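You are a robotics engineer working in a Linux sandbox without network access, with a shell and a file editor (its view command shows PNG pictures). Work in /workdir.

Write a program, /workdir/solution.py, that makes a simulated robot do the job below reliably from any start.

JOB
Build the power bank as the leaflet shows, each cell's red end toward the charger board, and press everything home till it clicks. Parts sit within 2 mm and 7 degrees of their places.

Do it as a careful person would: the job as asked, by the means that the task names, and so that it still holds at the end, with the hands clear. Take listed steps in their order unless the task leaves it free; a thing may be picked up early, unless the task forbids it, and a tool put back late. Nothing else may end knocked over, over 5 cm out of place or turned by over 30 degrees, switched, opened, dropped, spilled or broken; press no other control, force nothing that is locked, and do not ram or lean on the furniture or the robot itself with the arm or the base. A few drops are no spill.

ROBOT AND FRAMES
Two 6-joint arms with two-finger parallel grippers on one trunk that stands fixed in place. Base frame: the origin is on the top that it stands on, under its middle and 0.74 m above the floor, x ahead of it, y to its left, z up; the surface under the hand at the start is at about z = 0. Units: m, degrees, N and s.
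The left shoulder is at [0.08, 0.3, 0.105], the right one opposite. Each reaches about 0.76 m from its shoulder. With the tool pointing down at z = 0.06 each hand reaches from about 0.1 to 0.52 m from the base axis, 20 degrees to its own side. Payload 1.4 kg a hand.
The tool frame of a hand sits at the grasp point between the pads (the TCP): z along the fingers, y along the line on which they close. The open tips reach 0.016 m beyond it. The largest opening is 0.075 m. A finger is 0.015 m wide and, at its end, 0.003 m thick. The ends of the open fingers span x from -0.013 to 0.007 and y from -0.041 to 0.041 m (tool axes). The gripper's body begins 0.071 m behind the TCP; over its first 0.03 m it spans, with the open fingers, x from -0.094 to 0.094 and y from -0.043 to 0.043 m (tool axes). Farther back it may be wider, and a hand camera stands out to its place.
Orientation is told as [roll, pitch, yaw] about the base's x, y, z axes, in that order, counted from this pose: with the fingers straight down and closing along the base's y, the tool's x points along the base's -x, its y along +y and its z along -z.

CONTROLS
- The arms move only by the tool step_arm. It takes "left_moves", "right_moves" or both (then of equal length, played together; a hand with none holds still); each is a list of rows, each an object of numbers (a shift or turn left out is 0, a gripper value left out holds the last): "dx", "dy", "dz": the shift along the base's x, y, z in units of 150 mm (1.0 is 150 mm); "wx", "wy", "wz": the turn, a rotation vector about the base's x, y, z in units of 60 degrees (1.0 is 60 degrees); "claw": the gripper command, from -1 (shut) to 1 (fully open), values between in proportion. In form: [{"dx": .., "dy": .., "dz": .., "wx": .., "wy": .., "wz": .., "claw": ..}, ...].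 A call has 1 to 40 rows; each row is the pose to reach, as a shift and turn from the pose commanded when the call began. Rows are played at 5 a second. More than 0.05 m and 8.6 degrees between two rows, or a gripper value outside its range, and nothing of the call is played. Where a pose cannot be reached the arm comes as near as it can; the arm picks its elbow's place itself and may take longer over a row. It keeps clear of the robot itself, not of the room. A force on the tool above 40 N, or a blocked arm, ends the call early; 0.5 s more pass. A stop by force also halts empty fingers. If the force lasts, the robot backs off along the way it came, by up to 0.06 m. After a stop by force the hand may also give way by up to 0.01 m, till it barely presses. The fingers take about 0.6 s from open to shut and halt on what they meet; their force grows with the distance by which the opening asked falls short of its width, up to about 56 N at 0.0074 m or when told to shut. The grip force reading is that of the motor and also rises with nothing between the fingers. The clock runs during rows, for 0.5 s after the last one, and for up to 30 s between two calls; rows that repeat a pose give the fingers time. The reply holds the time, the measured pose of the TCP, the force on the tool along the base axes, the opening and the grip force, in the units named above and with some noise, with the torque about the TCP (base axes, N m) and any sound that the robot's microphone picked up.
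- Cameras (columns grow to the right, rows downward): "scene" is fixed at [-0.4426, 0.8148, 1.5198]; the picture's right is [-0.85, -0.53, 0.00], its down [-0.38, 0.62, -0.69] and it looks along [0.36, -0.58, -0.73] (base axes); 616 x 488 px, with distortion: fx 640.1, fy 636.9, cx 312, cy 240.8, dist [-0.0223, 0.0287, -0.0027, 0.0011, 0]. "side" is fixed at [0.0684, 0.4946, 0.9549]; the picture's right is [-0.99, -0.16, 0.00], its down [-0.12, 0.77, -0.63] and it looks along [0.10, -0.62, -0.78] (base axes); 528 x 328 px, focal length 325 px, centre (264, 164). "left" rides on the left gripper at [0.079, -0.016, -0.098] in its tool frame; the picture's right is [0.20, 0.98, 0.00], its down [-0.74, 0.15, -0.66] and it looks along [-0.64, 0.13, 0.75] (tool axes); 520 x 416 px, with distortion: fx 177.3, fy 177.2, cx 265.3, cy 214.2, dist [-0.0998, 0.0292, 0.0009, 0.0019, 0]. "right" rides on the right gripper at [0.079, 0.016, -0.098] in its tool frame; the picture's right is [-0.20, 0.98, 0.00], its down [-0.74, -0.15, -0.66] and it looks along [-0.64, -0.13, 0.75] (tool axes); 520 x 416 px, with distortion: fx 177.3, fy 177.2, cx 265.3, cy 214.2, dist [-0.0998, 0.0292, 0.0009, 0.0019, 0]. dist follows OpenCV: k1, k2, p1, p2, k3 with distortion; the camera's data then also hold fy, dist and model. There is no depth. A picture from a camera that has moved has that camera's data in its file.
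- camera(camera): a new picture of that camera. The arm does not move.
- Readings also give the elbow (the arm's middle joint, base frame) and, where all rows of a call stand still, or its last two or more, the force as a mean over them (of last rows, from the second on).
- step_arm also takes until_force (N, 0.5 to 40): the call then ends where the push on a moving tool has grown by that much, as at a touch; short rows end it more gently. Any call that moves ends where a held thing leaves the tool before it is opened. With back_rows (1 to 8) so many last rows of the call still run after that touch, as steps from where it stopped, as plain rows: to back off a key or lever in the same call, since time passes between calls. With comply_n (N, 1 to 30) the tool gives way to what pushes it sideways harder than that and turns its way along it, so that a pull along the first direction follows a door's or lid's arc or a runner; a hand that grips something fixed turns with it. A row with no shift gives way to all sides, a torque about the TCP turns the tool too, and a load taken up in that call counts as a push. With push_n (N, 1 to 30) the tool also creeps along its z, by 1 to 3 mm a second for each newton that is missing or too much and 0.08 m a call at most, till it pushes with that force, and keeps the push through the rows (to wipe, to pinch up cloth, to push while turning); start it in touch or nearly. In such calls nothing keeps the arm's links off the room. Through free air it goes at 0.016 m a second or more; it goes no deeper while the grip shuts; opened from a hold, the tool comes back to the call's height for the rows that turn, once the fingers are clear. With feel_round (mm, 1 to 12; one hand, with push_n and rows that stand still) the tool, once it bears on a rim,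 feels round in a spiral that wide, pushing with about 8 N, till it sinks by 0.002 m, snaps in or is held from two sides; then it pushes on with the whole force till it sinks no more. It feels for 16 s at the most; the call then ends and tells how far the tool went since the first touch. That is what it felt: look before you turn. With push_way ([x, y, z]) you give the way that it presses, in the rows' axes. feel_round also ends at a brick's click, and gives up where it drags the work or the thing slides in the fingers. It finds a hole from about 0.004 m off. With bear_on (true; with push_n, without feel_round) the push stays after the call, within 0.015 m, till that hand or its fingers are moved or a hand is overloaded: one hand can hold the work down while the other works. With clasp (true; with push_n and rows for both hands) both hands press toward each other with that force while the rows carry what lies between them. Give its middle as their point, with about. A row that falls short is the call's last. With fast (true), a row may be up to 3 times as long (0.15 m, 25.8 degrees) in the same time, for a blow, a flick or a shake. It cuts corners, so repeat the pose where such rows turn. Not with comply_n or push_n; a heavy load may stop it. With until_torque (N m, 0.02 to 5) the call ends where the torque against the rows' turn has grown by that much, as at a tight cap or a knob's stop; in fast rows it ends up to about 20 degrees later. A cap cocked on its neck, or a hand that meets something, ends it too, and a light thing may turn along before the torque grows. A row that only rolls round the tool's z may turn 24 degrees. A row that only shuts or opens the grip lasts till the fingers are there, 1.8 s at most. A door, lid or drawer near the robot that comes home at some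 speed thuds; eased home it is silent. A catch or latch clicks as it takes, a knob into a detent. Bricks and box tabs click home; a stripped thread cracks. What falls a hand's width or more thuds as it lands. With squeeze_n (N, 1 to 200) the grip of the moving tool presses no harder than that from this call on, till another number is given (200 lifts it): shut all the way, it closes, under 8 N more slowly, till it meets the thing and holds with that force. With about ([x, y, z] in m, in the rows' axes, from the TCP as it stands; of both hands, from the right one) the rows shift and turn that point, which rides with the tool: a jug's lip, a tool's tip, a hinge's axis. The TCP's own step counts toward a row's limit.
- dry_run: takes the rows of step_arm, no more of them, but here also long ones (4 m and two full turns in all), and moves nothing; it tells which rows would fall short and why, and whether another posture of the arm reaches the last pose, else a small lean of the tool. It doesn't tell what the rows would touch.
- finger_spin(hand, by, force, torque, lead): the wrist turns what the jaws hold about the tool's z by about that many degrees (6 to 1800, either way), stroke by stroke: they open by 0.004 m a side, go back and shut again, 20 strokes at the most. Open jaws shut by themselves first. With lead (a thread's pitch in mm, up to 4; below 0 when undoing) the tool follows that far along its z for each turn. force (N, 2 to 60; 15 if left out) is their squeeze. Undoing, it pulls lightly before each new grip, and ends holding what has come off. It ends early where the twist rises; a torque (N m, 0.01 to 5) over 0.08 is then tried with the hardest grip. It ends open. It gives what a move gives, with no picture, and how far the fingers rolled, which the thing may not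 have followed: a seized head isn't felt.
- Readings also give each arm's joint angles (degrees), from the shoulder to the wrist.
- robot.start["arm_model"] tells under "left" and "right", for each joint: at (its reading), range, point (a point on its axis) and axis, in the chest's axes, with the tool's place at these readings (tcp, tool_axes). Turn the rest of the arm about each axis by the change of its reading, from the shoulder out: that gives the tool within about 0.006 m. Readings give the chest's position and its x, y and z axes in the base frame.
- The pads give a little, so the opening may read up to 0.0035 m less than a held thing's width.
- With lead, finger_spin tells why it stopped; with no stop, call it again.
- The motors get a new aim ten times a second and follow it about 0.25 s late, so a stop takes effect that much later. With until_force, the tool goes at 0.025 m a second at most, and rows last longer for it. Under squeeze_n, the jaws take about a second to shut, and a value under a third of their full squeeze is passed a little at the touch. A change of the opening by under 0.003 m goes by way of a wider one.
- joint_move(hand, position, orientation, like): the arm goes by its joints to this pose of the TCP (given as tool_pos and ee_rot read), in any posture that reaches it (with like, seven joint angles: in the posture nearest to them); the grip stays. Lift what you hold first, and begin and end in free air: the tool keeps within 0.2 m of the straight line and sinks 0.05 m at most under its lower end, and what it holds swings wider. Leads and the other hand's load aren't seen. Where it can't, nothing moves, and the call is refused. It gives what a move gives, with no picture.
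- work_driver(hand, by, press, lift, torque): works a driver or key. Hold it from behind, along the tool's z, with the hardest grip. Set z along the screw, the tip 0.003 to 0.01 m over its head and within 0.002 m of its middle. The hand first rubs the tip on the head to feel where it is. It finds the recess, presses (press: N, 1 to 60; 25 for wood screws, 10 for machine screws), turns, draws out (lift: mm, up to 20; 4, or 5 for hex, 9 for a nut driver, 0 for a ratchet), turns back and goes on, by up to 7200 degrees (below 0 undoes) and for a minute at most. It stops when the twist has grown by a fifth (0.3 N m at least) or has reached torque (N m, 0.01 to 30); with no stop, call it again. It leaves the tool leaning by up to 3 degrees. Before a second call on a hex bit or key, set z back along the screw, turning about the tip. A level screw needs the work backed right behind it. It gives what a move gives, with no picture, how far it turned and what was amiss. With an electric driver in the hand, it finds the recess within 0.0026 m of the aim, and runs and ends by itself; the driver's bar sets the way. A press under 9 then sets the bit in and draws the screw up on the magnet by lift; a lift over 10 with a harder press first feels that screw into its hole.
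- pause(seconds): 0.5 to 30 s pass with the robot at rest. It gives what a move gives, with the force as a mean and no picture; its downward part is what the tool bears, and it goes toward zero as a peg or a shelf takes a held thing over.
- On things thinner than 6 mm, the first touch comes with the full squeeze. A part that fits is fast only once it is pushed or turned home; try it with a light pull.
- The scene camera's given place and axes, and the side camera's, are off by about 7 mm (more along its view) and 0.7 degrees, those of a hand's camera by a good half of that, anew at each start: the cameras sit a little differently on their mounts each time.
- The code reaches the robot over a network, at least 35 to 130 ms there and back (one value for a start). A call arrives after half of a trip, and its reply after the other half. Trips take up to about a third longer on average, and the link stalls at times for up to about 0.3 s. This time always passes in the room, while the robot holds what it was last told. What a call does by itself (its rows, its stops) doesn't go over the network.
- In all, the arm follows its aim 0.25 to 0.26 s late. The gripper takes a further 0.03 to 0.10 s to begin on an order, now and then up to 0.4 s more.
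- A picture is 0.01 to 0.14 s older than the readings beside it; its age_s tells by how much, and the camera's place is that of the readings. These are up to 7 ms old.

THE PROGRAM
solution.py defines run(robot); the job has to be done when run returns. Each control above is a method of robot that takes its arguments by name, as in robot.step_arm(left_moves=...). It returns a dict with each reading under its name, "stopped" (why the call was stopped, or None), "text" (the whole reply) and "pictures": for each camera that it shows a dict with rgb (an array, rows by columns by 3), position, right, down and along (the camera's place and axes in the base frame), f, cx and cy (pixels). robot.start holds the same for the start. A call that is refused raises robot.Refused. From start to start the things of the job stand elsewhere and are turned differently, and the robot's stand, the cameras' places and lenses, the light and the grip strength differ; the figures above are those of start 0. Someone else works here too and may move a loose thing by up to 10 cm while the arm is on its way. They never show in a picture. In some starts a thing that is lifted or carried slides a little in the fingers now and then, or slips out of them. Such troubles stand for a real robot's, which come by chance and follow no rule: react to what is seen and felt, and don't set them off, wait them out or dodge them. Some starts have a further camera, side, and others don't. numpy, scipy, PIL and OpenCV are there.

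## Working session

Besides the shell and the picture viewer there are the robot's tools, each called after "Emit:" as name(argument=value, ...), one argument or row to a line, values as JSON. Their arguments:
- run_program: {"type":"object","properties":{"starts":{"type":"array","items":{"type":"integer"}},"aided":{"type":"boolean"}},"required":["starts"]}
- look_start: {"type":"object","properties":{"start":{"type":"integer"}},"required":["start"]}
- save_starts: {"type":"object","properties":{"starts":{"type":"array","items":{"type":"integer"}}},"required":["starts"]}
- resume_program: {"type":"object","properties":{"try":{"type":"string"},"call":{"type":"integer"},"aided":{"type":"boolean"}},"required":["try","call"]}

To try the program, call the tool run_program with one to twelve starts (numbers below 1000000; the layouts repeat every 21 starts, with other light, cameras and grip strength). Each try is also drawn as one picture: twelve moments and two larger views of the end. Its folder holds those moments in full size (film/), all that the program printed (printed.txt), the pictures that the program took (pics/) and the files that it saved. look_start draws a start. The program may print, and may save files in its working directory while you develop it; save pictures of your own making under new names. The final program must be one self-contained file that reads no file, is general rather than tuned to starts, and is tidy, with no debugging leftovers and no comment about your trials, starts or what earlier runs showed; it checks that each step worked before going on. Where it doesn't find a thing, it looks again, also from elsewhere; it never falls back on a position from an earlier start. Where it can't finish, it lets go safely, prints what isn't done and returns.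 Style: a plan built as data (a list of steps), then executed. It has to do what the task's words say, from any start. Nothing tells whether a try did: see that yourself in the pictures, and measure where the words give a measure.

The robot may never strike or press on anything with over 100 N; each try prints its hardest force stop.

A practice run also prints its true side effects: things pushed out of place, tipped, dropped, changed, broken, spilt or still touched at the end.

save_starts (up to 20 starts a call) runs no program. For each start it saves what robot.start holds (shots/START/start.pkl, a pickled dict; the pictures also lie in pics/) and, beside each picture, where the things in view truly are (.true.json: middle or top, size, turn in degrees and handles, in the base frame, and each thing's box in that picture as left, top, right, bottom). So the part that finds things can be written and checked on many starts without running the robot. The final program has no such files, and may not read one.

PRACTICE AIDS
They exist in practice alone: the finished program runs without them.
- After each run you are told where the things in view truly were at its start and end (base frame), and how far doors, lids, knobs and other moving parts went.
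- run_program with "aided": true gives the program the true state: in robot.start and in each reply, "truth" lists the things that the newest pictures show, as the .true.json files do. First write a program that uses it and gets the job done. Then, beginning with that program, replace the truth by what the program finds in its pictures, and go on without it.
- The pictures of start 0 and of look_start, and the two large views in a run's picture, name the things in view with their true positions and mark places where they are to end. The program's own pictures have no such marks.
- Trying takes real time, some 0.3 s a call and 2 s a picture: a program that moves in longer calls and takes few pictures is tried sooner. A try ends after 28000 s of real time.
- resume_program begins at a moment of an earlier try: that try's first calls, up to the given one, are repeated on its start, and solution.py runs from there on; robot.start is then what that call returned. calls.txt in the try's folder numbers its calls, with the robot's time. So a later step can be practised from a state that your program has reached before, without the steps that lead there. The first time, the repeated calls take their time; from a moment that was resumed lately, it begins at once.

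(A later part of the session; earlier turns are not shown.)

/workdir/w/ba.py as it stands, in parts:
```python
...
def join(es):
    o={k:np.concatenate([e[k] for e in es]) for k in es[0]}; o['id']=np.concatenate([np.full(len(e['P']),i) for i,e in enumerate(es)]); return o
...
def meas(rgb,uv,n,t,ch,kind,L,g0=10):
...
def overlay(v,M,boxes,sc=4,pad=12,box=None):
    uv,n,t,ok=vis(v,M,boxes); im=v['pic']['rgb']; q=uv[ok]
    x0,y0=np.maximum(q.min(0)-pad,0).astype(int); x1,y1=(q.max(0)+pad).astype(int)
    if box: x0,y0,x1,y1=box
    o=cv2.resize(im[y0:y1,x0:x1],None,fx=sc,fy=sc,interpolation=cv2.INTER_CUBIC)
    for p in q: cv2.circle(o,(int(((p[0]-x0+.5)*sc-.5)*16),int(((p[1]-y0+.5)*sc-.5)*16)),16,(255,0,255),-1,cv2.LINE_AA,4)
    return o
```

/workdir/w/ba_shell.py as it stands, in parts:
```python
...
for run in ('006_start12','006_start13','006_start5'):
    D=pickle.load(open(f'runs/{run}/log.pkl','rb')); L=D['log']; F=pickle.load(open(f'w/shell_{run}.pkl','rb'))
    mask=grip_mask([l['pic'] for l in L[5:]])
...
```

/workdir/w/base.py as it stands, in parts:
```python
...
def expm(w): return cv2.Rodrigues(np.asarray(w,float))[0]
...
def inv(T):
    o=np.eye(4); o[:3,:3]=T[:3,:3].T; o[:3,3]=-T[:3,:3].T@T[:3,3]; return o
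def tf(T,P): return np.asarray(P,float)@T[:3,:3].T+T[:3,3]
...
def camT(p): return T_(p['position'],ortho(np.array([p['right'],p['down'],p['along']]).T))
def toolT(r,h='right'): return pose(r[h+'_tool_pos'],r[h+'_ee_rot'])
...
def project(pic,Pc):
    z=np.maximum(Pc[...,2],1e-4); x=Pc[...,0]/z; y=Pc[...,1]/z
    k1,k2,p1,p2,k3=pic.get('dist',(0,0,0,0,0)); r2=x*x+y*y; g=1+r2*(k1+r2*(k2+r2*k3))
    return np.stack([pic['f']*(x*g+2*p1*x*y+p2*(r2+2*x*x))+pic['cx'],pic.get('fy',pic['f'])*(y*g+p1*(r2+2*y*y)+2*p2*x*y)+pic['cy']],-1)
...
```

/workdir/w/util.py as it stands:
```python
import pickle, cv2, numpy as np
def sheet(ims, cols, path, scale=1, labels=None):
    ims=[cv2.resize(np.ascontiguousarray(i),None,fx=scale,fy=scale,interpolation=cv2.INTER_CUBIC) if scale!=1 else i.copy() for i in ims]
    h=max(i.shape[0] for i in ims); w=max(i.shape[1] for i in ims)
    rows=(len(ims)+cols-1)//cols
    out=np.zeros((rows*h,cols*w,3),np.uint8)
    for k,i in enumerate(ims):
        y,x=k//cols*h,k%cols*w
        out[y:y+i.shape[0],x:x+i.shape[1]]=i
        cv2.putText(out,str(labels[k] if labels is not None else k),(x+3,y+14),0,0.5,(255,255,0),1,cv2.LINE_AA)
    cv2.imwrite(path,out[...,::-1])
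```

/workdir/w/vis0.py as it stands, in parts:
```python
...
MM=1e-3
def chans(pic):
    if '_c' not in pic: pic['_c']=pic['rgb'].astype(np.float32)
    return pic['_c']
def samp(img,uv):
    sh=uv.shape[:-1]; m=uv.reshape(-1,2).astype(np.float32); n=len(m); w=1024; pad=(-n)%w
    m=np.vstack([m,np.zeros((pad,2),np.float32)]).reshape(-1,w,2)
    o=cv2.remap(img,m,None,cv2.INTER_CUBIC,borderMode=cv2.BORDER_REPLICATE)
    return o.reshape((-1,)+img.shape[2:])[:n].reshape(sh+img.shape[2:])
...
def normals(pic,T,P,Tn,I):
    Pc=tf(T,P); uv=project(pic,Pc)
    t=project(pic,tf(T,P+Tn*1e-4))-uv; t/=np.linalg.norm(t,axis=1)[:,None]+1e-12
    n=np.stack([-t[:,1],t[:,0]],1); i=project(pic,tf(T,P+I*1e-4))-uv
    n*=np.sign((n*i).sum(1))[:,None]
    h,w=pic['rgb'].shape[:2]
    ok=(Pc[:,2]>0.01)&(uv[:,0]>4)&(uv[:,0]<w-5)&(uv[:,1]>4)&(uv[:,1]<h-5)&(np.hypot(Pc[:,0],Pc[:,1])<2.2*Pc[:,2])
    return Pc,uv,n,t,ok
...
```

View /workdir/w/a.png

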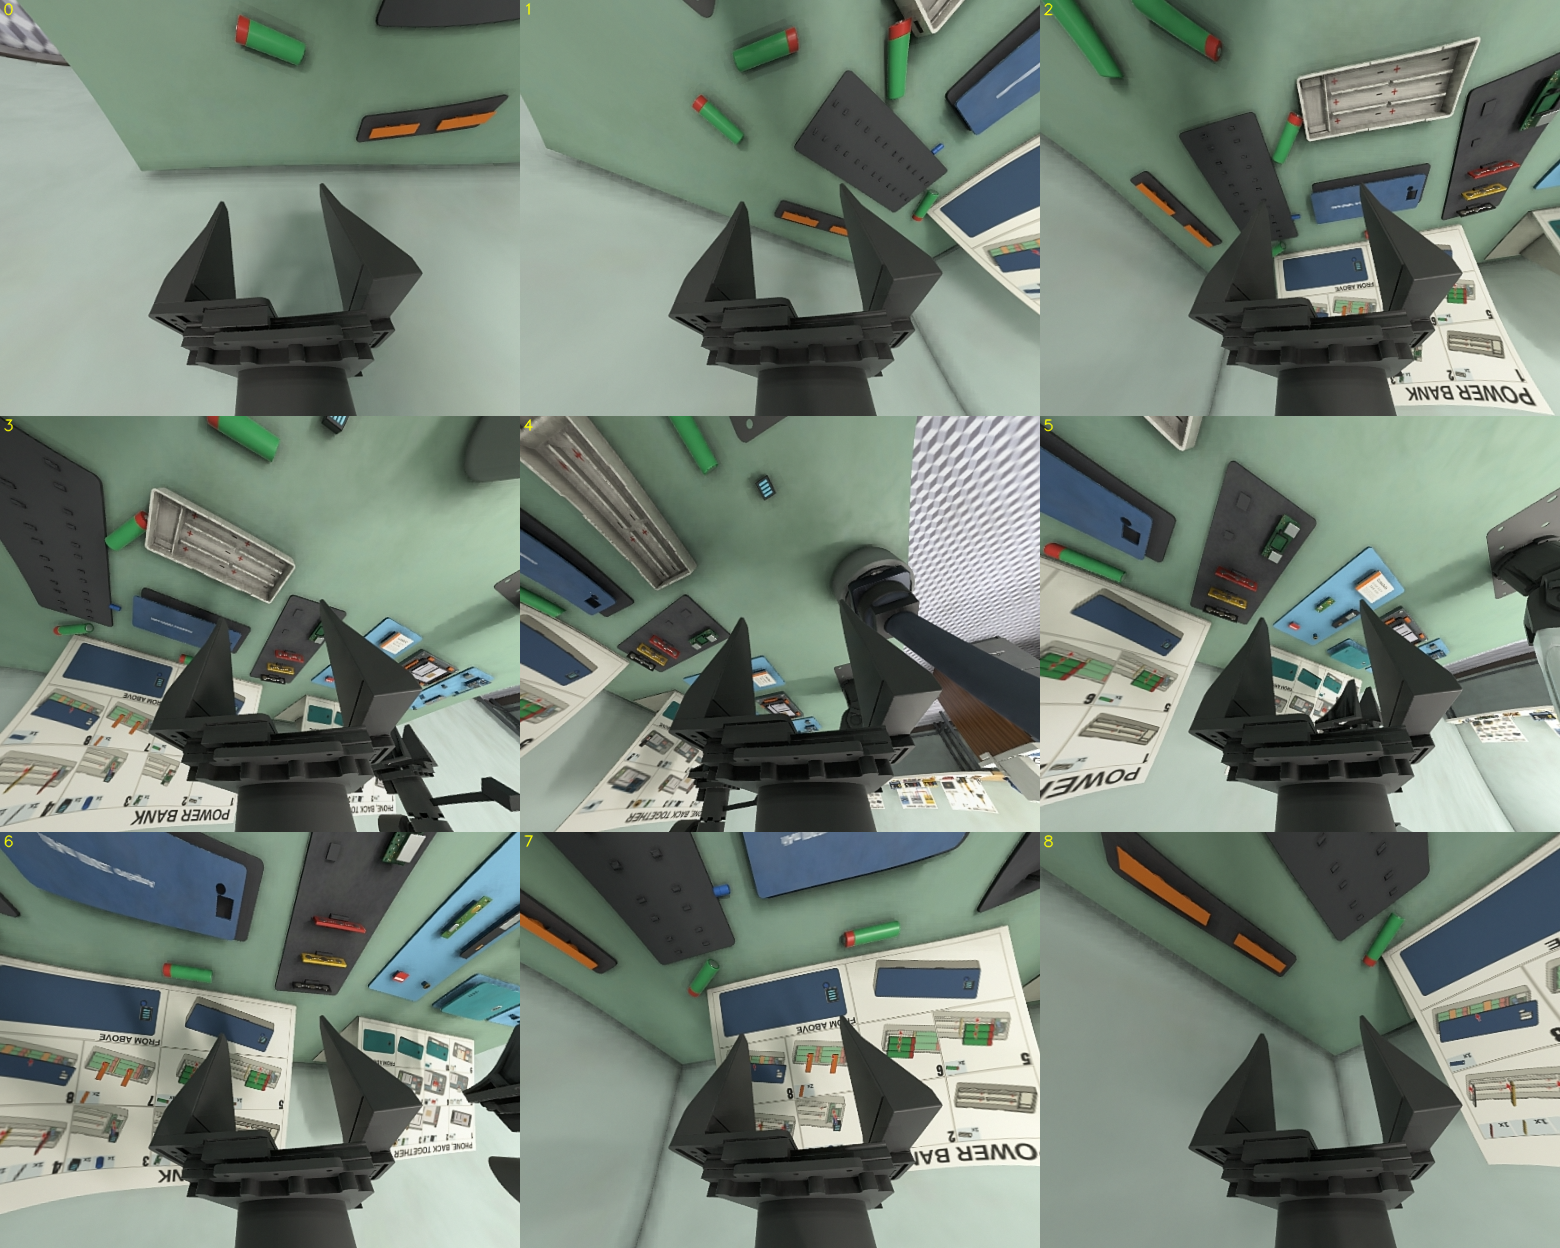

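View /workdir/w/b.png

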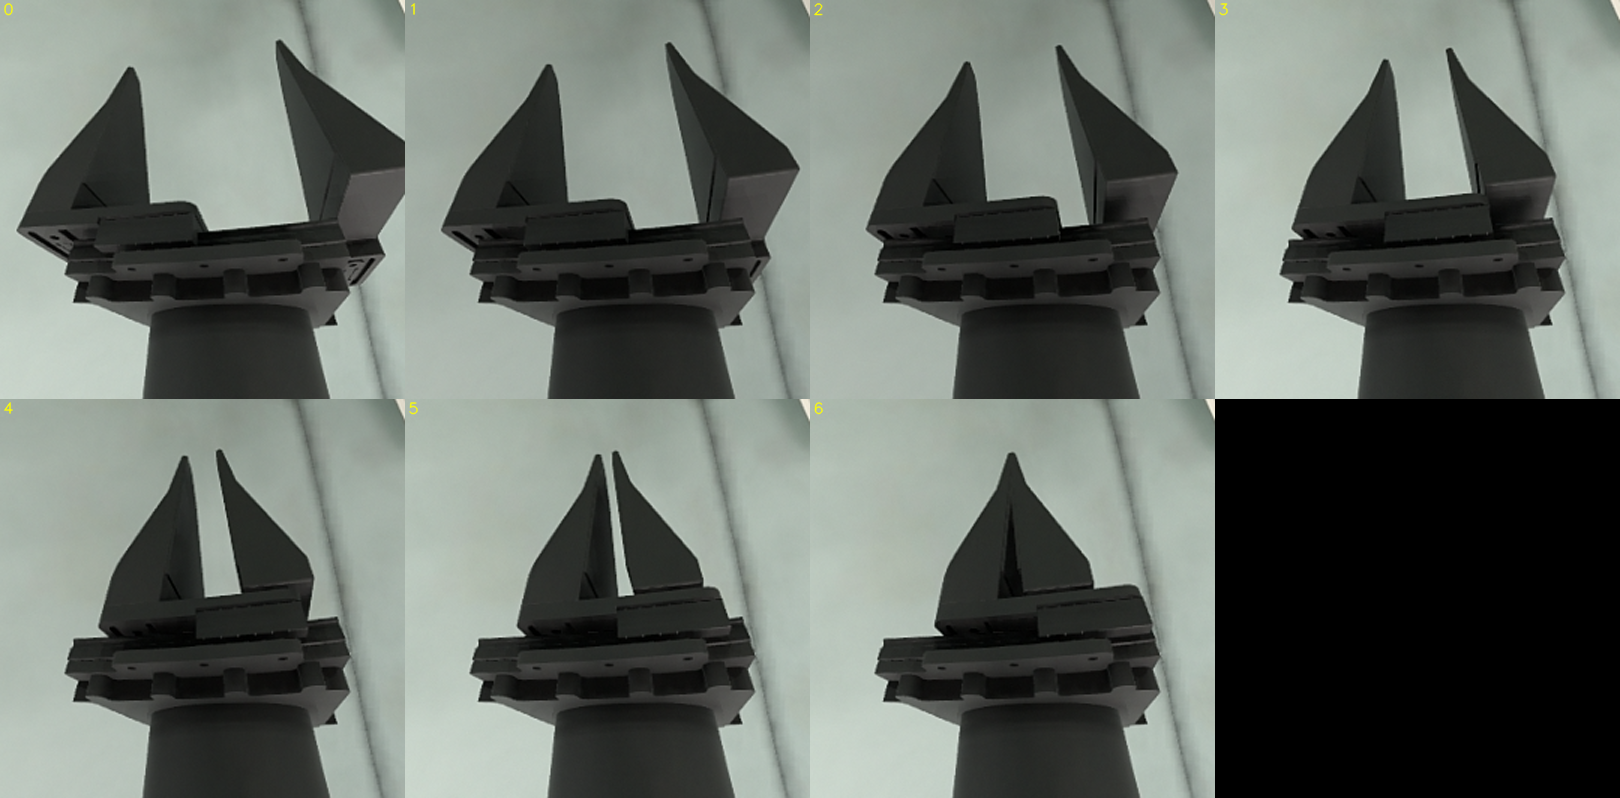

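```bash
cd /workdir && cat > w/o1.py <<'EOF'
import sys; sys.path.insert(0,'/workdir/w')
from util import *
from base import *
D=pickle.load(open('runs/007_start1/log.pkl','rb')); L=D['log']
ims=[]
for l in L:
    if l['name']!='side': continue
    T=inv(camT(l['pic']))@toolT(l['r']); uv=project(l['pic'],T[:3,3]); print(T[:3,3].round(3),uv.round())
    u,v=uv.astype(int); im=cv2.copyMakeBorder(l['pic']['rgb'],100,100,100,100,0)
    im=im[v+100-90:v+100+90,u+100-90:u+100+90]
    ims.append((255*(im/255.)**0.6).astype(np.uint8))
sheet(ims,4,'w/a.png',2.2)
EOF
python3 w/o1.py
```

```text
[-0.004 -0.065  0.094] [259.  97.]
[-0.004 -0.052  0.078] [256. 101.]
[-0.004 -0.052  0.077] [257. 101.]
[-0.007 -0.053  0.075] [250.  95.]
[-0.007 -0.053  0.075] [251.  94.]
[-0.003 -0.052  0.077] [259. 100.]
[-0.003 -0.052  0.077] [259. 100.]
[-0.002 -0.051  0.077] [261. 101.]
```

View /workdir/w/a.png

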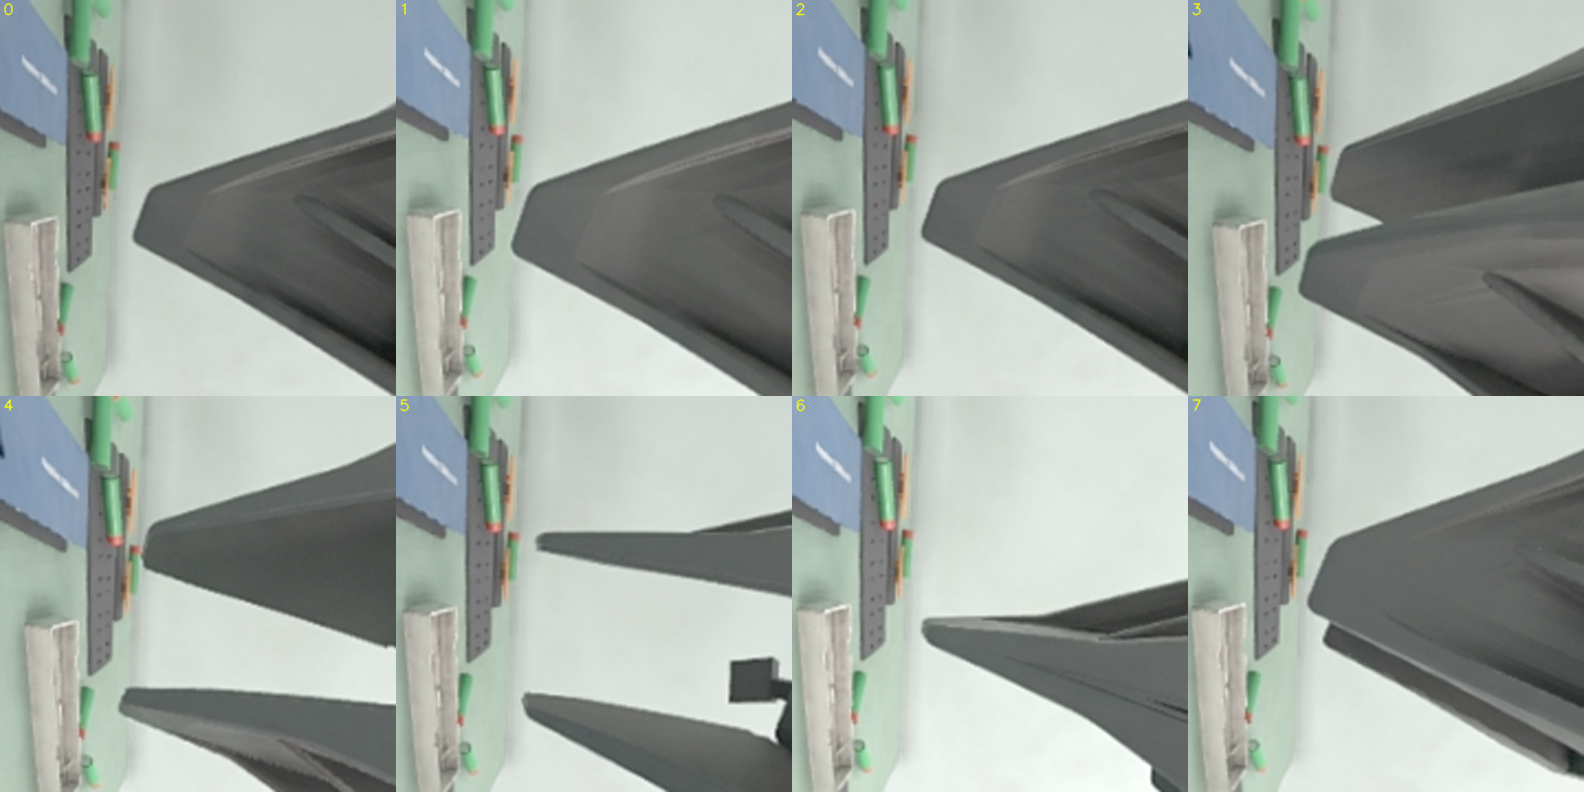

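```bash
cd /workdir && cat > w/ba_fing.py <<'EOF'
import sys; sys.path.insert(0,'/workdir/w')
from ba import *
from scipy.optimize import least_squares
from scipy import ndimage as ndi
# subpixel silhouette points of dark fingers
def sil(rgb,box,lin=False):
    g=rgb.astype(np.float32).mean(2); x0,y0,x1,y1=box
    gs=cv2.GaussianBlur(g,(0,0),0.6)
    gx=cv2.Sobel(gs,cv2.CV_32F,1,0)/8; gy=cv2.Sobel(gs,cv2.CV_32F,0,1)/8; m=np.hypot(gx,gy)
    e=cv2.Canny(gs.astype(np.uint8),80,160,L2gradient=True)>0; e[:y0]=0;e[y1:]=0;e[:,:x0]=0;e[:,x1:]=0
    v,u=np.nonzero(e); n=np.c_[gx[v,u],gy[v,u]]/m[v,u,None]; p=np.c_[u,v].astype(float)
    a,b,c=[samp(m,p+k*n*0.7) for k in (-1,0,1)]
    p+=n*0.7*np.clip(0.5*(a-c)/np.minimum(a-2*b+c,-1e-6),-1.2,1.2)[:,None]
    return p,n
if __name__=='__main__':
    D=pickle.load(open('runs/007_start1/log.pkl','rb')); L=D['log']
    ims=[]
    for k in (0,3,5):
        l=L[k]; p,n=sil(l['pic']['rgb'],(130,150,420,300)); sc=5
        im=cv2.resize((255*(l['pic']['rgb'][165:255,180:380]/255.)**.6).astype(np.uint8),None,fx=sc,fy=sc,interpolation=cv2.INTER_CUBIC)
        T=inv(camT(l['pic']))@toolT(l['r']); w=l['r']['right_width']; print(w,inv(T)[:3,3]*1000)
        for s in (1,-1):
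            for P in ((1.5,0,16),(-7.5,0,16),(7,0,0),(-13,0,0),(7,3,0),(1.5,3,16)):
                q=project(l['pic'],tf(T,np.array([P[0],s*(P[1]+w*500),P[2]])*MM))
                cv2.circle(im,(int((q[0]-180+.5)*sc),int((q[1]-165+.5)*sc)),2,(255,0,255),-1)
        ims.append(im)
    sheet(ims,1,'w/a.png')
EOF
python3 w/ba_fing.py
```

```text
0.075 [ 78.68  16.46 -98.69]
0.0299 [ 78.83  16.43 -98.75]
0.0059 [ 78.8   16.31 -98.69]
```

View /workdir/w/a.png

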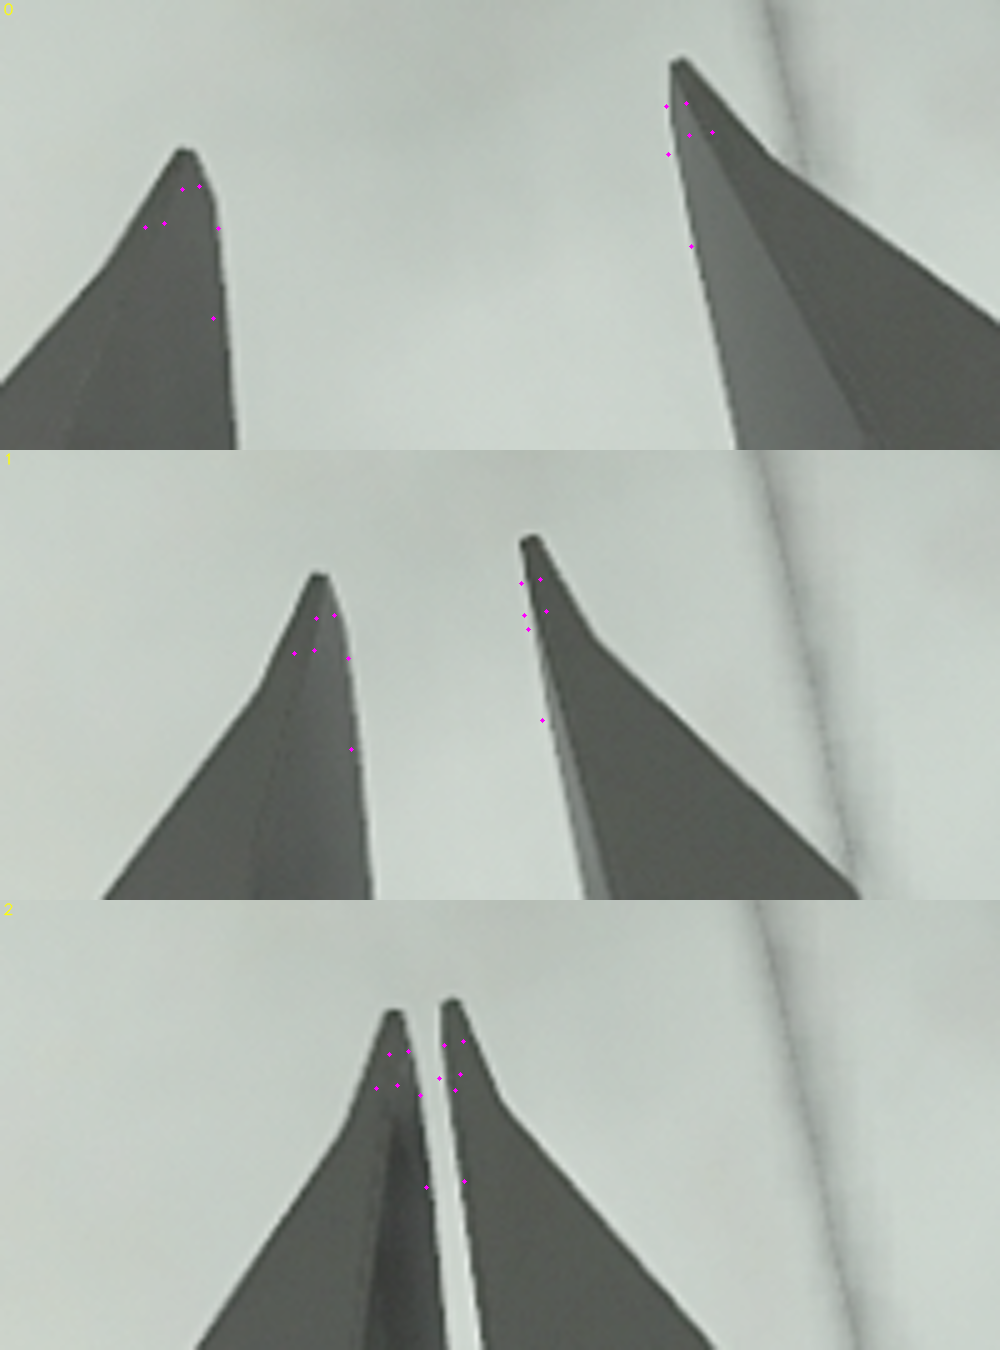

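```bash
cd /workdir && cat > w/ba_fing2.py <<'EOF'
import sys; sys.path.insert(0,'/workdir/w')
from ba_fing import *
P0=dict(xf=2,xb=-7,t0=2,e=0,xk=8,tk=5,zk=0,xc=22,tc=22,xF=-28,uF=0,xG=22,uG=0,ub=0)
def model(p,w):
    E=[]
    for s in (-1,1):
        f=lambda x,u,z:np.array([x,s*(u+w/2),z])
        A=f(p['xf'],p['t0'],16);B=f(p['xk'],p['tk'],p['zk']);C=f(p['xc'],p['tc'],-35);D=f(p['xf'],0,16);Eb=f(p['xb'],p['ub'],16+p['e']);F=f(p['xF'],p['uF'],-35);G=f(p['xG'],p['uG'],-35)
        m=lambda a,b,u,v:(a+(b-a)*u,a+(b-a)*v)
        E+=[seg(*m(A,B,.15,.85),(0,-s,0),'-L',n=10),seg(*m(B,C,.08,1),(0,-s,0),'-L',n=22),seg(*m(A,D,.4,.6),(-1,0,0),'-L',n=2)]
        if w>3:
            if s<0 or w>55: E+=[seg(*m(D,Eb,.3,.8),(0,s,0),'-L',n=4),seg(*m(Eb,F,.08,.8),(0,s,0),'-L',n=22)]
            elif w<20: E+=[seg(*m(D,G,.1,.9),(0,s,0),'-L',n=22)]
    return join(E)
views=[]
for run,idx in (('007_start1',range(8)),('007_start7',range(8)),('007_start9',range(8)),('007_start11',range(8))):
    D=pickle.load(open(f'runs/{run}/log.pkl','rb')); L=D['log']
    print(run,[L[k]['r']['right_width'] for k in idx])
    for k,c in zip(idx,(1,0.6,0.2,-0.2,-0.6,-0.85,-1,1)):
        l=L[k]; pic=dict(l['pic']); pic['cx']-=.5; pic['cy']-=.5
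        views.append(dict(pic=pic,run=run,w=37.5*(1+c),T0=inv(camT(pic))@toolT(l['r'])))
runs=sorted({v['run'] for v in views}); keys=list(P0)
def unpack(x):
    p=dict(zip(keys,x)); c=x[len(keys):len(keys)+7*len(runs)].reshape(-1,7); dw=x[len(keys)+7*len(runs):]
    return p,c,dw
def Tof(v,c):
    k=c[runs.index(v['run'])]; Mo=inv(v['T0']); return inv(T_(Mo[:3,3]+k[:3]*MM,expm(np.radians(k[3:6]))@Mo[:3,:3])),k[6]
x=np.r_[list(P0.values()),np.zeros(7*len(runs)+len(views))]
# init by tip search
for i,r in enumerate(runs):
    v=[v for v in views if v['run']==r][0]; M=model(P0,75); g=cv2.GaussianBlur(v['pic']['rgb'].mean(2).astype(np.float32),(0,0),1); best=(-1e9,)
    for d in np.mgrid[-10:10.1:1,-6:6.1:1,-8:8.1:2].reshape(3,-1).T:
        c=np.zeros((len(runs),7)); c[i,:3]=d; T,_=Tof(v,c); Pc,uv,n,t,ok=normals(v['pic'],T,M['P'],M['T'],M['I'])
        s=(samp(g,uv-n*1.5)-samp(g,uv+n*1.5))[np.isin(M['id'],(0,2,3,5,7,8))]; s=s.mean()
        if s>best[0]: best=(s,d)
    print(r,best); x[len(keys)+7*i:][:3]=best[1]
for L in (8,8,6,5,4,3,2,2,2):
    p,c,dw=unpack(x); obs=[]
    for v,d_ in zip(views,dw):
        M=model(p,v['w']); T,b=Tof(v,c); Pc,uv,n,t,ok=normals(v['pic'],T,M['P'],M['T'],M['I'])
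        d,w=meas(chans(v['pic']),uv,n,t,M['ch'],M['kind'],L,g0=20); obs.append((uv+d[:,None]*n,n,w))
    def res(x,raw=False):
        p,c,dw=unpack(x); R=[]; ms={}
        for v,d_,(q,n,w) in zip(views,dw,obs):
            if v['w'] not in ms: ms[v['w']]=model(p,v['w'])
            M=ms[v['w']]; P=M['P'].copy(); P[:,1]+=np.sign(P[:,1])*d_/2*MM; T,b=Tof(v,c)
            R.append((((q-project(v['pic'],tf(T,P)))*n).sum(1)-b)*w)
        if raw: return R
        return np.r_[np.concatenate(R)/0.2,(c/[3,3,3,.3,.3,.3,.4]).ravel(),dw/np.array([0.02 if v['w']>74 else .2 for v in views]),(x[:len(keys)]-list(P0.values()))/5]
    x=least_squares(res,x,loss='soft_l1',f_scale=L,max_nfev=5).x
p,c,dw=unpack(x); print({k:round(v,2) for k,v in p.items()}); print(c); print(dw.reshape(-1,8))
R=res(x,True); print(np.array([r.std() for r in R]).reshape(-1,8))
for k in (0,3,5):
    M=model(p,views[k]['w']); print([round(R[k][M['id']==i].mean(),2) for i in np.unique(M['id'])])
ims=[]
for k in (0,3,5):
    v=dict(views[k]); v['T']=Tof(v,c)[0]; ims.append(overlay(v,model(p,v['w']),[],4,box=(170,165,400,275)))
sheet(ims,1,'w/a.png')
EOF
time python3 w/ba_fing2.py
```

```text
007_start1 [0.075, 0.0602, 0.045, 0.0299, 0.015, 0.0059, 0.0, 0.075]
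007_start7 [0.0751, 0.0601, 0.0452, 0.0302, 0.0151, 0.0058, 0.0, 0.0749]
007_start9 [0.075, 0.0599, 0.0451, 0.0299, 0.0149, 0.006, 0.0, 0.0749]
007_start11 [0.0747, 0.06, 0.0449, 0.0301, 0.015, 0.0057, 0.0, 0.0749]
007_start1 (np.float32(77.03618), array([-4., -1., -2.]))
007_start11 (np.float32(59.30397), array([-3., -1.,  0.]))
007_start7 (np.float32(73.842026), array([ 1., -5.,  2.]))
007_start9 (np.float32(72.43805), array([-4., -4.,  2.]))
{'xf': np.float64(8.21), 'xb': np.float64(-5.7), 't0': np.float64(2.83), 'e': np.float64(-0.68), 'xk': np.float64(8.1), 'tk': np.float64(7.68), 'zk': np.float64(-10.7), 'xc': np.float64(8.36), 'tc': np.float64(17.7), 'xF': np.float64(-48.39), 'uF': np.float64(2.53), 'xG': np.float64(11.36), 'uG': np.float64(2.57), 'ub': np.float64(0.48)}
[[ 1.02 -0.73 -2.44 -0.05  0.08  0.22 -0.44]
 [ 0.4  -0.49  1.19 -0.08  0.25  0.59 -0.39]
 [ 5.23 -3.99  1.76  0.01  0.19  0.39 -0.45]
 [ 1.01 -3.82  2.49  0.11 -0.21 -0.07 -0.37]]
[[ 0.09  0.14 -0.39  0.19 -0.02  0.24 -2.68 -0.05]
 [ 0.01 -0.1  -0.16 -0.32 -0.34  0.05 -2.66 -0.01]
 [-0.09 -0.05 -0.08 -0.23 -0.27  0.05 -2.55  0.19]
 [ 0.   -0.06 -0.5  -0.51 -0.15  0.24 -2.74  0.  ]]
[[0.15 0.34 0.39 0.15 0.17 0.21 0.11 0.27]
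 [0.14 0.13 0.13 0.1  0.12 0.16 0.09 0.15]
 [0.16 0.14 0.12 0.11 0.12 0.15 0.1  0.15]
 [0.19 0.21 0.23 0.25 0.22 0.25 0.1  0.17]]
[np.float64(-0.04), np.float64(-0.07), np.float64(0.15), np.float64(-0.18), np.float64(0.12), np.float64(-0.1), np.float64(-0.04), np.float64(0.13), np.float64(0.47), np.float64(0.01)]
[np.float64(-0.11), np.float64(-0.24), np.float64(-0.22), np.float64(-0.09), np.float64(-0.07), np.float64(0.08), np.float64(0.08), np.float64(-0.25)]
[np.float64(-0.02), np.float64(-0.11), np.float64(-0.13), np.float64(0.37), np.float64(0.24), np.float64(0.17), np.float64(0.12), np.float64(-0.19), np.float64(-0.14)]
real	0m12.433s
user	0m15.208s
sys	0m0.200s
```

View /workdir/w/a.png

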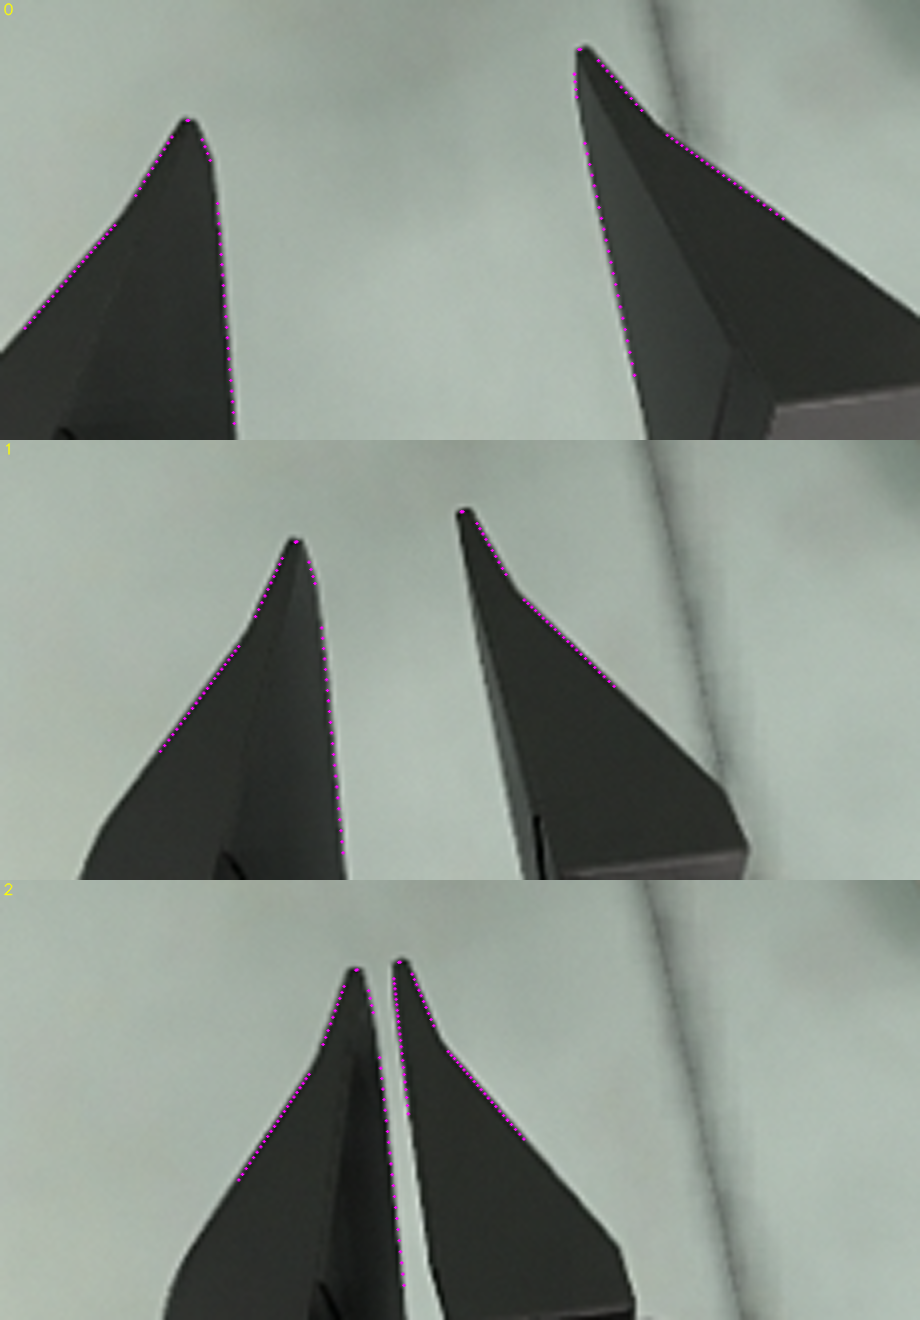

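```bash
cd /workdir
cat > w/o1.py <<'EOF'
import sys; sys.path.insert(0,'/workdir/w')
from util import *
from vis0 import *
def crops(run,idx,name,h,sc,gam=0.7):
    D=pickle.load(open(f'runs/{run}/log.pkl','rb')); L=D['log']; ims=[]
    for k in idx:
        l=L[k]; ts=[t for t in l['truth'] if name in t['name'] and 'box' in t]
        if not ts: continue
        t=max(ts,key=lambda t:(t['box'][2]-t['box'][0])*(t['box'][3]-t['box'][1])); b=t['box']; u,v=(b[0]+b[2])//2,(b[1]+b[3])//2
        im=cv2.copyMakeBorder(l['pic']['rgb'],200,200,200,200,0)[v+200-h[1]:v+200+h[1],u+200-h[0]:u+200+h[0]]
        ims.append(cv2.resize((255*(im/255.)**gam).astype(np.uint8),None,fx=sc,fy=sc,interpolation=cv2.INTER_CUBIC))
    return ims
if __name__=='__main__':
    sheet(crops('005_start4',range(31,41),'charger',(65,55),3)+crops('006_start12',range(71,77),'red contact',(65,55),3),4,'w/a.png')
EOF
python3 w/o1.py
```

```text
Traceback (most recent call last):
  File "/workdir/w/o1.py", line 14, in <module>
    sheet(crops('005_start4',range(31,41),'charger',(65,55),3)+crops('006_start12',range(71,77),'red contact',(65,55),3),4,'w/a.png')
    ~~~~~^^^^^^^^^^^^^^^^^^^^^^^^^^^^^^^^^^^^^^^^^^^^^^^^^^^^^^^^^^^^^^^^^^^^^^^^^^^^^^^^^^^^^^^^^^^^^^^^^^^^^^^^^^^^^^^^^^^^^^^^^^^^
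  File "/workdir/w/util.py", line 4, in sheet
    h=max(i.shape[0] for i in ims); w=max(i.shape[1] for i in ims)
ValueError: max() iterable argument is empty
```

View /workdir/w/a.png

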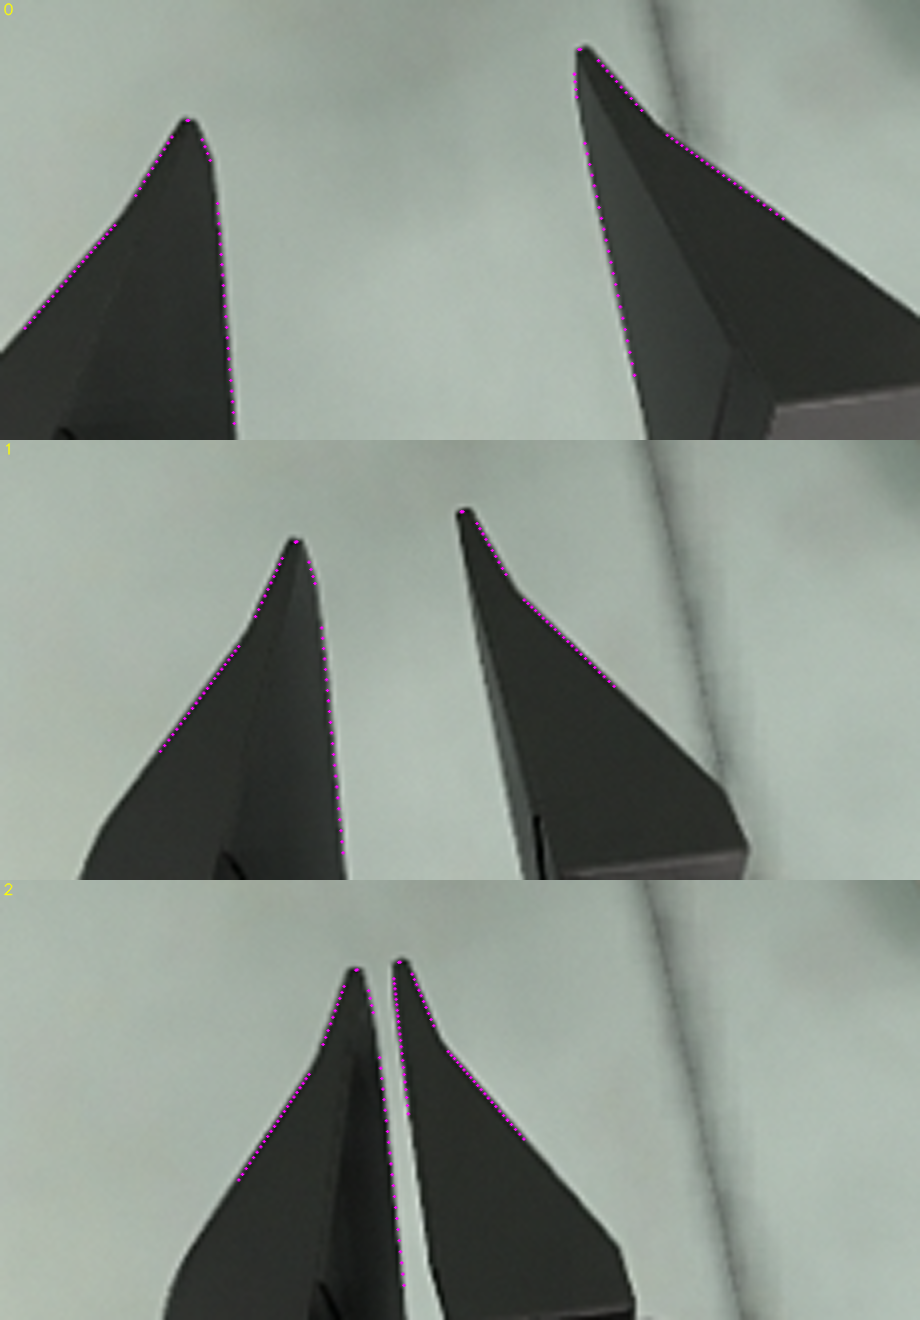

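```bash
cd /workdir && cat > w/o1.py <<'EOF'
import sys; sys.path.insert(0,'/workdir/w')
from util import *
from vis0 import *
def crops(run,idx,name,h,sc,gam=0.7):
    D=pickle.load(open(f'runs/{run}/log.pkl','rb')); L=D['log']; ims=[]
    for k in idx:
        l=L[k]; ts=[t for t in l['truth'] if name in t['name']]
        if not ts: continue
        t=min(ts,key=lambda t:np.linalg.norm(np.array(t['centre'])-l['r']['right_tool_pos'])); u,v=project(l['pic'],tf(inv(camT(l['pic'])),t['centre'])).astype(int)
        im=cv2.copyMakeBorder(l['pic']['rgb'],200,200,200,200,0)[v+200-h[1]:v+200+h[1],u+200-h[0]:u+200+h[0]]
        ims.append(cv2.resize((255*(im/255.)**gam).astype(np.uint8),None,fx=sc,fy=sc,interpolation=cv2.INTER_CUBIC))
    return ims
if __name__=='__main__':
    sheet(crops('005_start4',range(31,41),'charger',(65,55),3)+crops('006_start12',range(71,77),'red contact',(65,55),3),4,'w/a.png')
EOF
python3 w/o1.py
```

```text
Traceback (most recent call last):
  File "/workdir/w/o1.py", line 14, in <module>
    sheet(crops('005_start4',range(31,41),'charger',(65,55),3)+crops('006_start12',range(71,77),'red contact',(65,55),3),4,'w/a.png')
          ~~~~~^^^^^^^^^^^^^^^^^^^^^^^^^^^^^^^^^^^^^^^^^^^^^^^
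  File "/workdir/w/o1.py", line 11, in crops
    ims.append(cv2.resize((255*(im/255.)**gam).astype(np.uint8),None,fx=sc,fy=sc,interpolation=cv2.INTER_CUBIC))
               ~~~~~~~~~~^^^^^^^^^^^^^^^^^^^^^^^^^^^^^^^^^^^^^^^^^^^^^^^^^^^^^^^^^^^^^^^^^^^^^^^^^^^^^^^^^^^^^^
cv2.error: OpenCV(4.12.0) /io/opencv/modules/imgproc/src/resize.cpp:4208: error: (-215:Assertion failed) !ssize.empty() in function 'resize'
```

View /workdir/w/a.png

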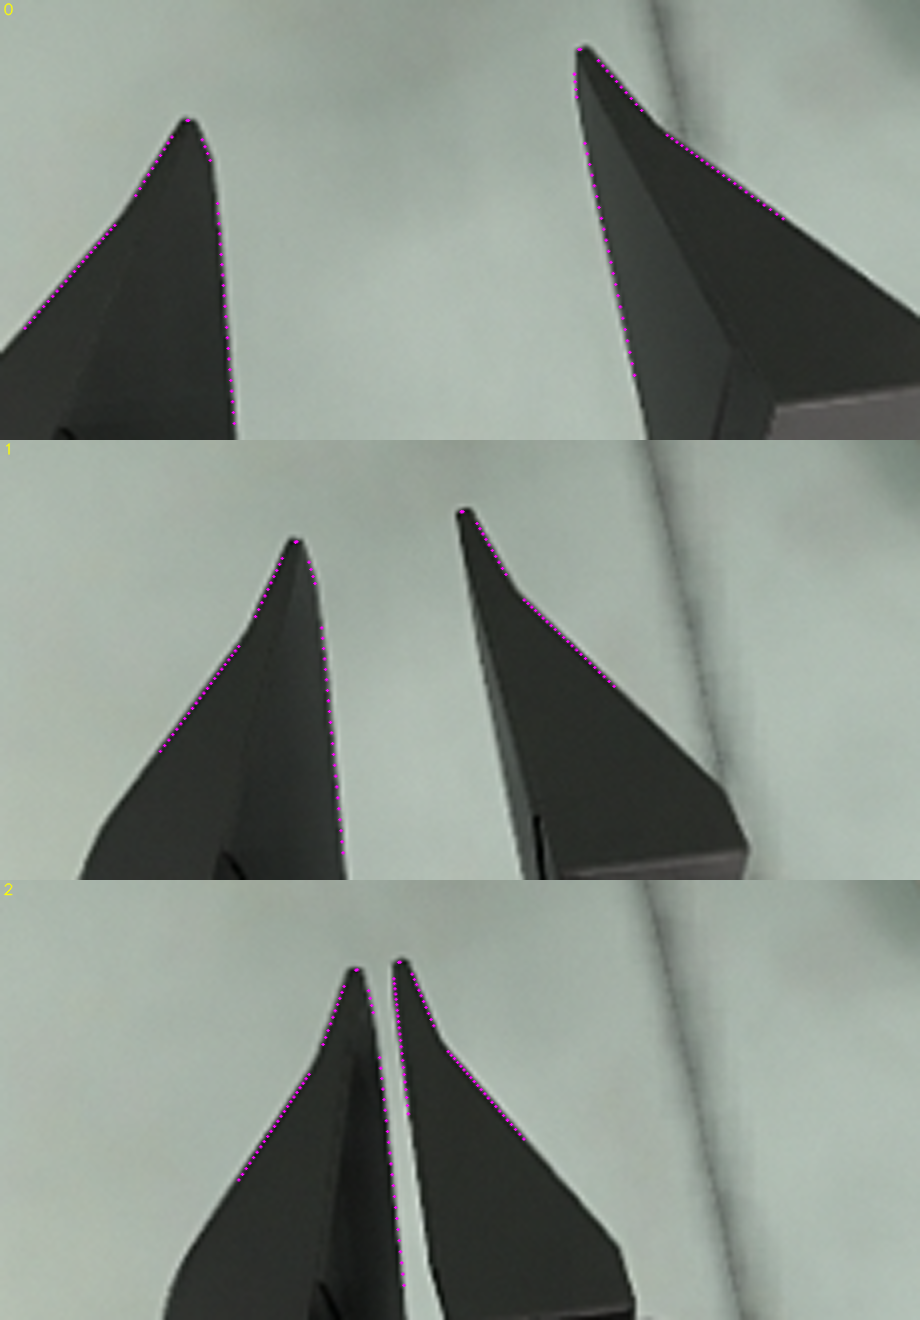

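```bash
cd /workdir && python3 -c "
import pickle
for run in ('005_start4','006_start12'):
    D=pickle.load(open(f'runs/{run}/log.pkl','rb')); L=D['log']
    print([(k,l['name'][:8]) for k,l in enumerate(L) if k==0 or l['name']!=L[k-1]['name']],len(L))
    l=L[35 if run[2]=='5' else 73]; print(l['r']['right_tool_pos'],l['r']['right_ee_rot'],[t for t in l['truth']][:2])
"; sed -i 's/        im=cv2.copyMakeBorder/        if not (0<u<520 and 0<v<416): continue\n        im=cv2.copyMakeBorder/' w/o1.py; python3 w/o1.py
```

```text
[(0, 'finger'), (7, 'shell'), (31, 'board'), (41, 'shell'), (42, 'fric'), (43, 'fric0'), (64, 'fric1'), (85, 'fric2'), (106, 'fric3'), (127, 'fric4'), (148, 'fric5')] 169
[0.3148, -0.0983, 0.0351] [0.3, -9.5, 0.8] [{'name': 'white bank shell', 'centre': [0.224, -0.304, 0.012], 'size': [0.178, 0.068, 0.024], 'yaw': -86.0, 'tilt': 0, 'foot_top_z': [0.0, 0.024]}, {'name': 'red contact strip', 'centre': [0.322, -0.115, 0.014], 'size': [0.004, 0.062, 0.017], 'yaw': -3.0, 'tilt': 20, 'foot_top_z': [0.005, 0.022]}]
[(0, 'finger'), (6, 'white ba'), (59, 'level di'), (65, 'blue but'), (71, 'red cont'), (73, 'yellow c'), (75, 'black co'), (77, 'blue ban'), (82, 'orange c')] 84
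[0.4779, -0.0929, 0.0513] [0.6, -42.3, 0.3] [{'name': 'white bank shell', 'centre': [0.286, -0.251, 0.012], 'size': [0.178, 0.068, 0.024], 'yaw': -81.0, 'tilt': 0, 'foot_top_z': [0.0, 0.024]}, {'name': 'red contact strip', 'centre': [0.36, -0.076, 0.014], 'size': [0.004, 0.062, 0.017], 'yaw': -3.0, 'tilt': 0, 'foot_top_z': [0.005, 0.022]}]
```

View /workdir/w/a.png

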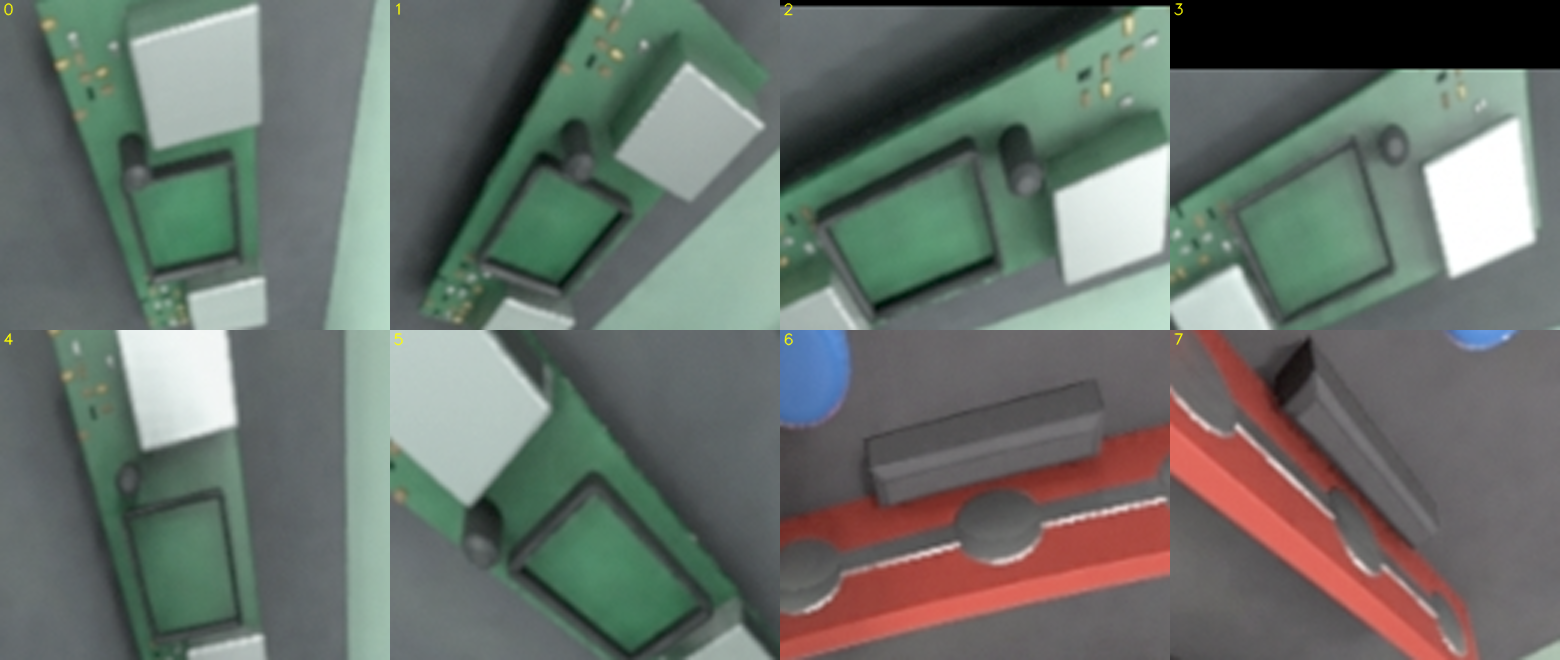

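```bash
cd /workdir && cat > w/o2.py <<'EOF'
import sys; sys.path.insert(0,'/workdir/w')
from o1 import *
D=pickle.load(open(f'runs/006_start12/log.pkl','rb')); L=D['log']
g=lambda im:(255*(im/255.)**.7).astype(np.uint8)
sheet([g(L[k]['pic']['rgb'][:330]) for k in (77,78,79,80,82,83)],3,'w/a.png')
sheet(crops('006_start12',range(59,65),'display',(50,50),2.6)+crops('006_start12',range(65,71),'button',(50,50),2.6),6,'w/b.png')
EOF
python3 w/o2.py
```

```text
(no output)
```

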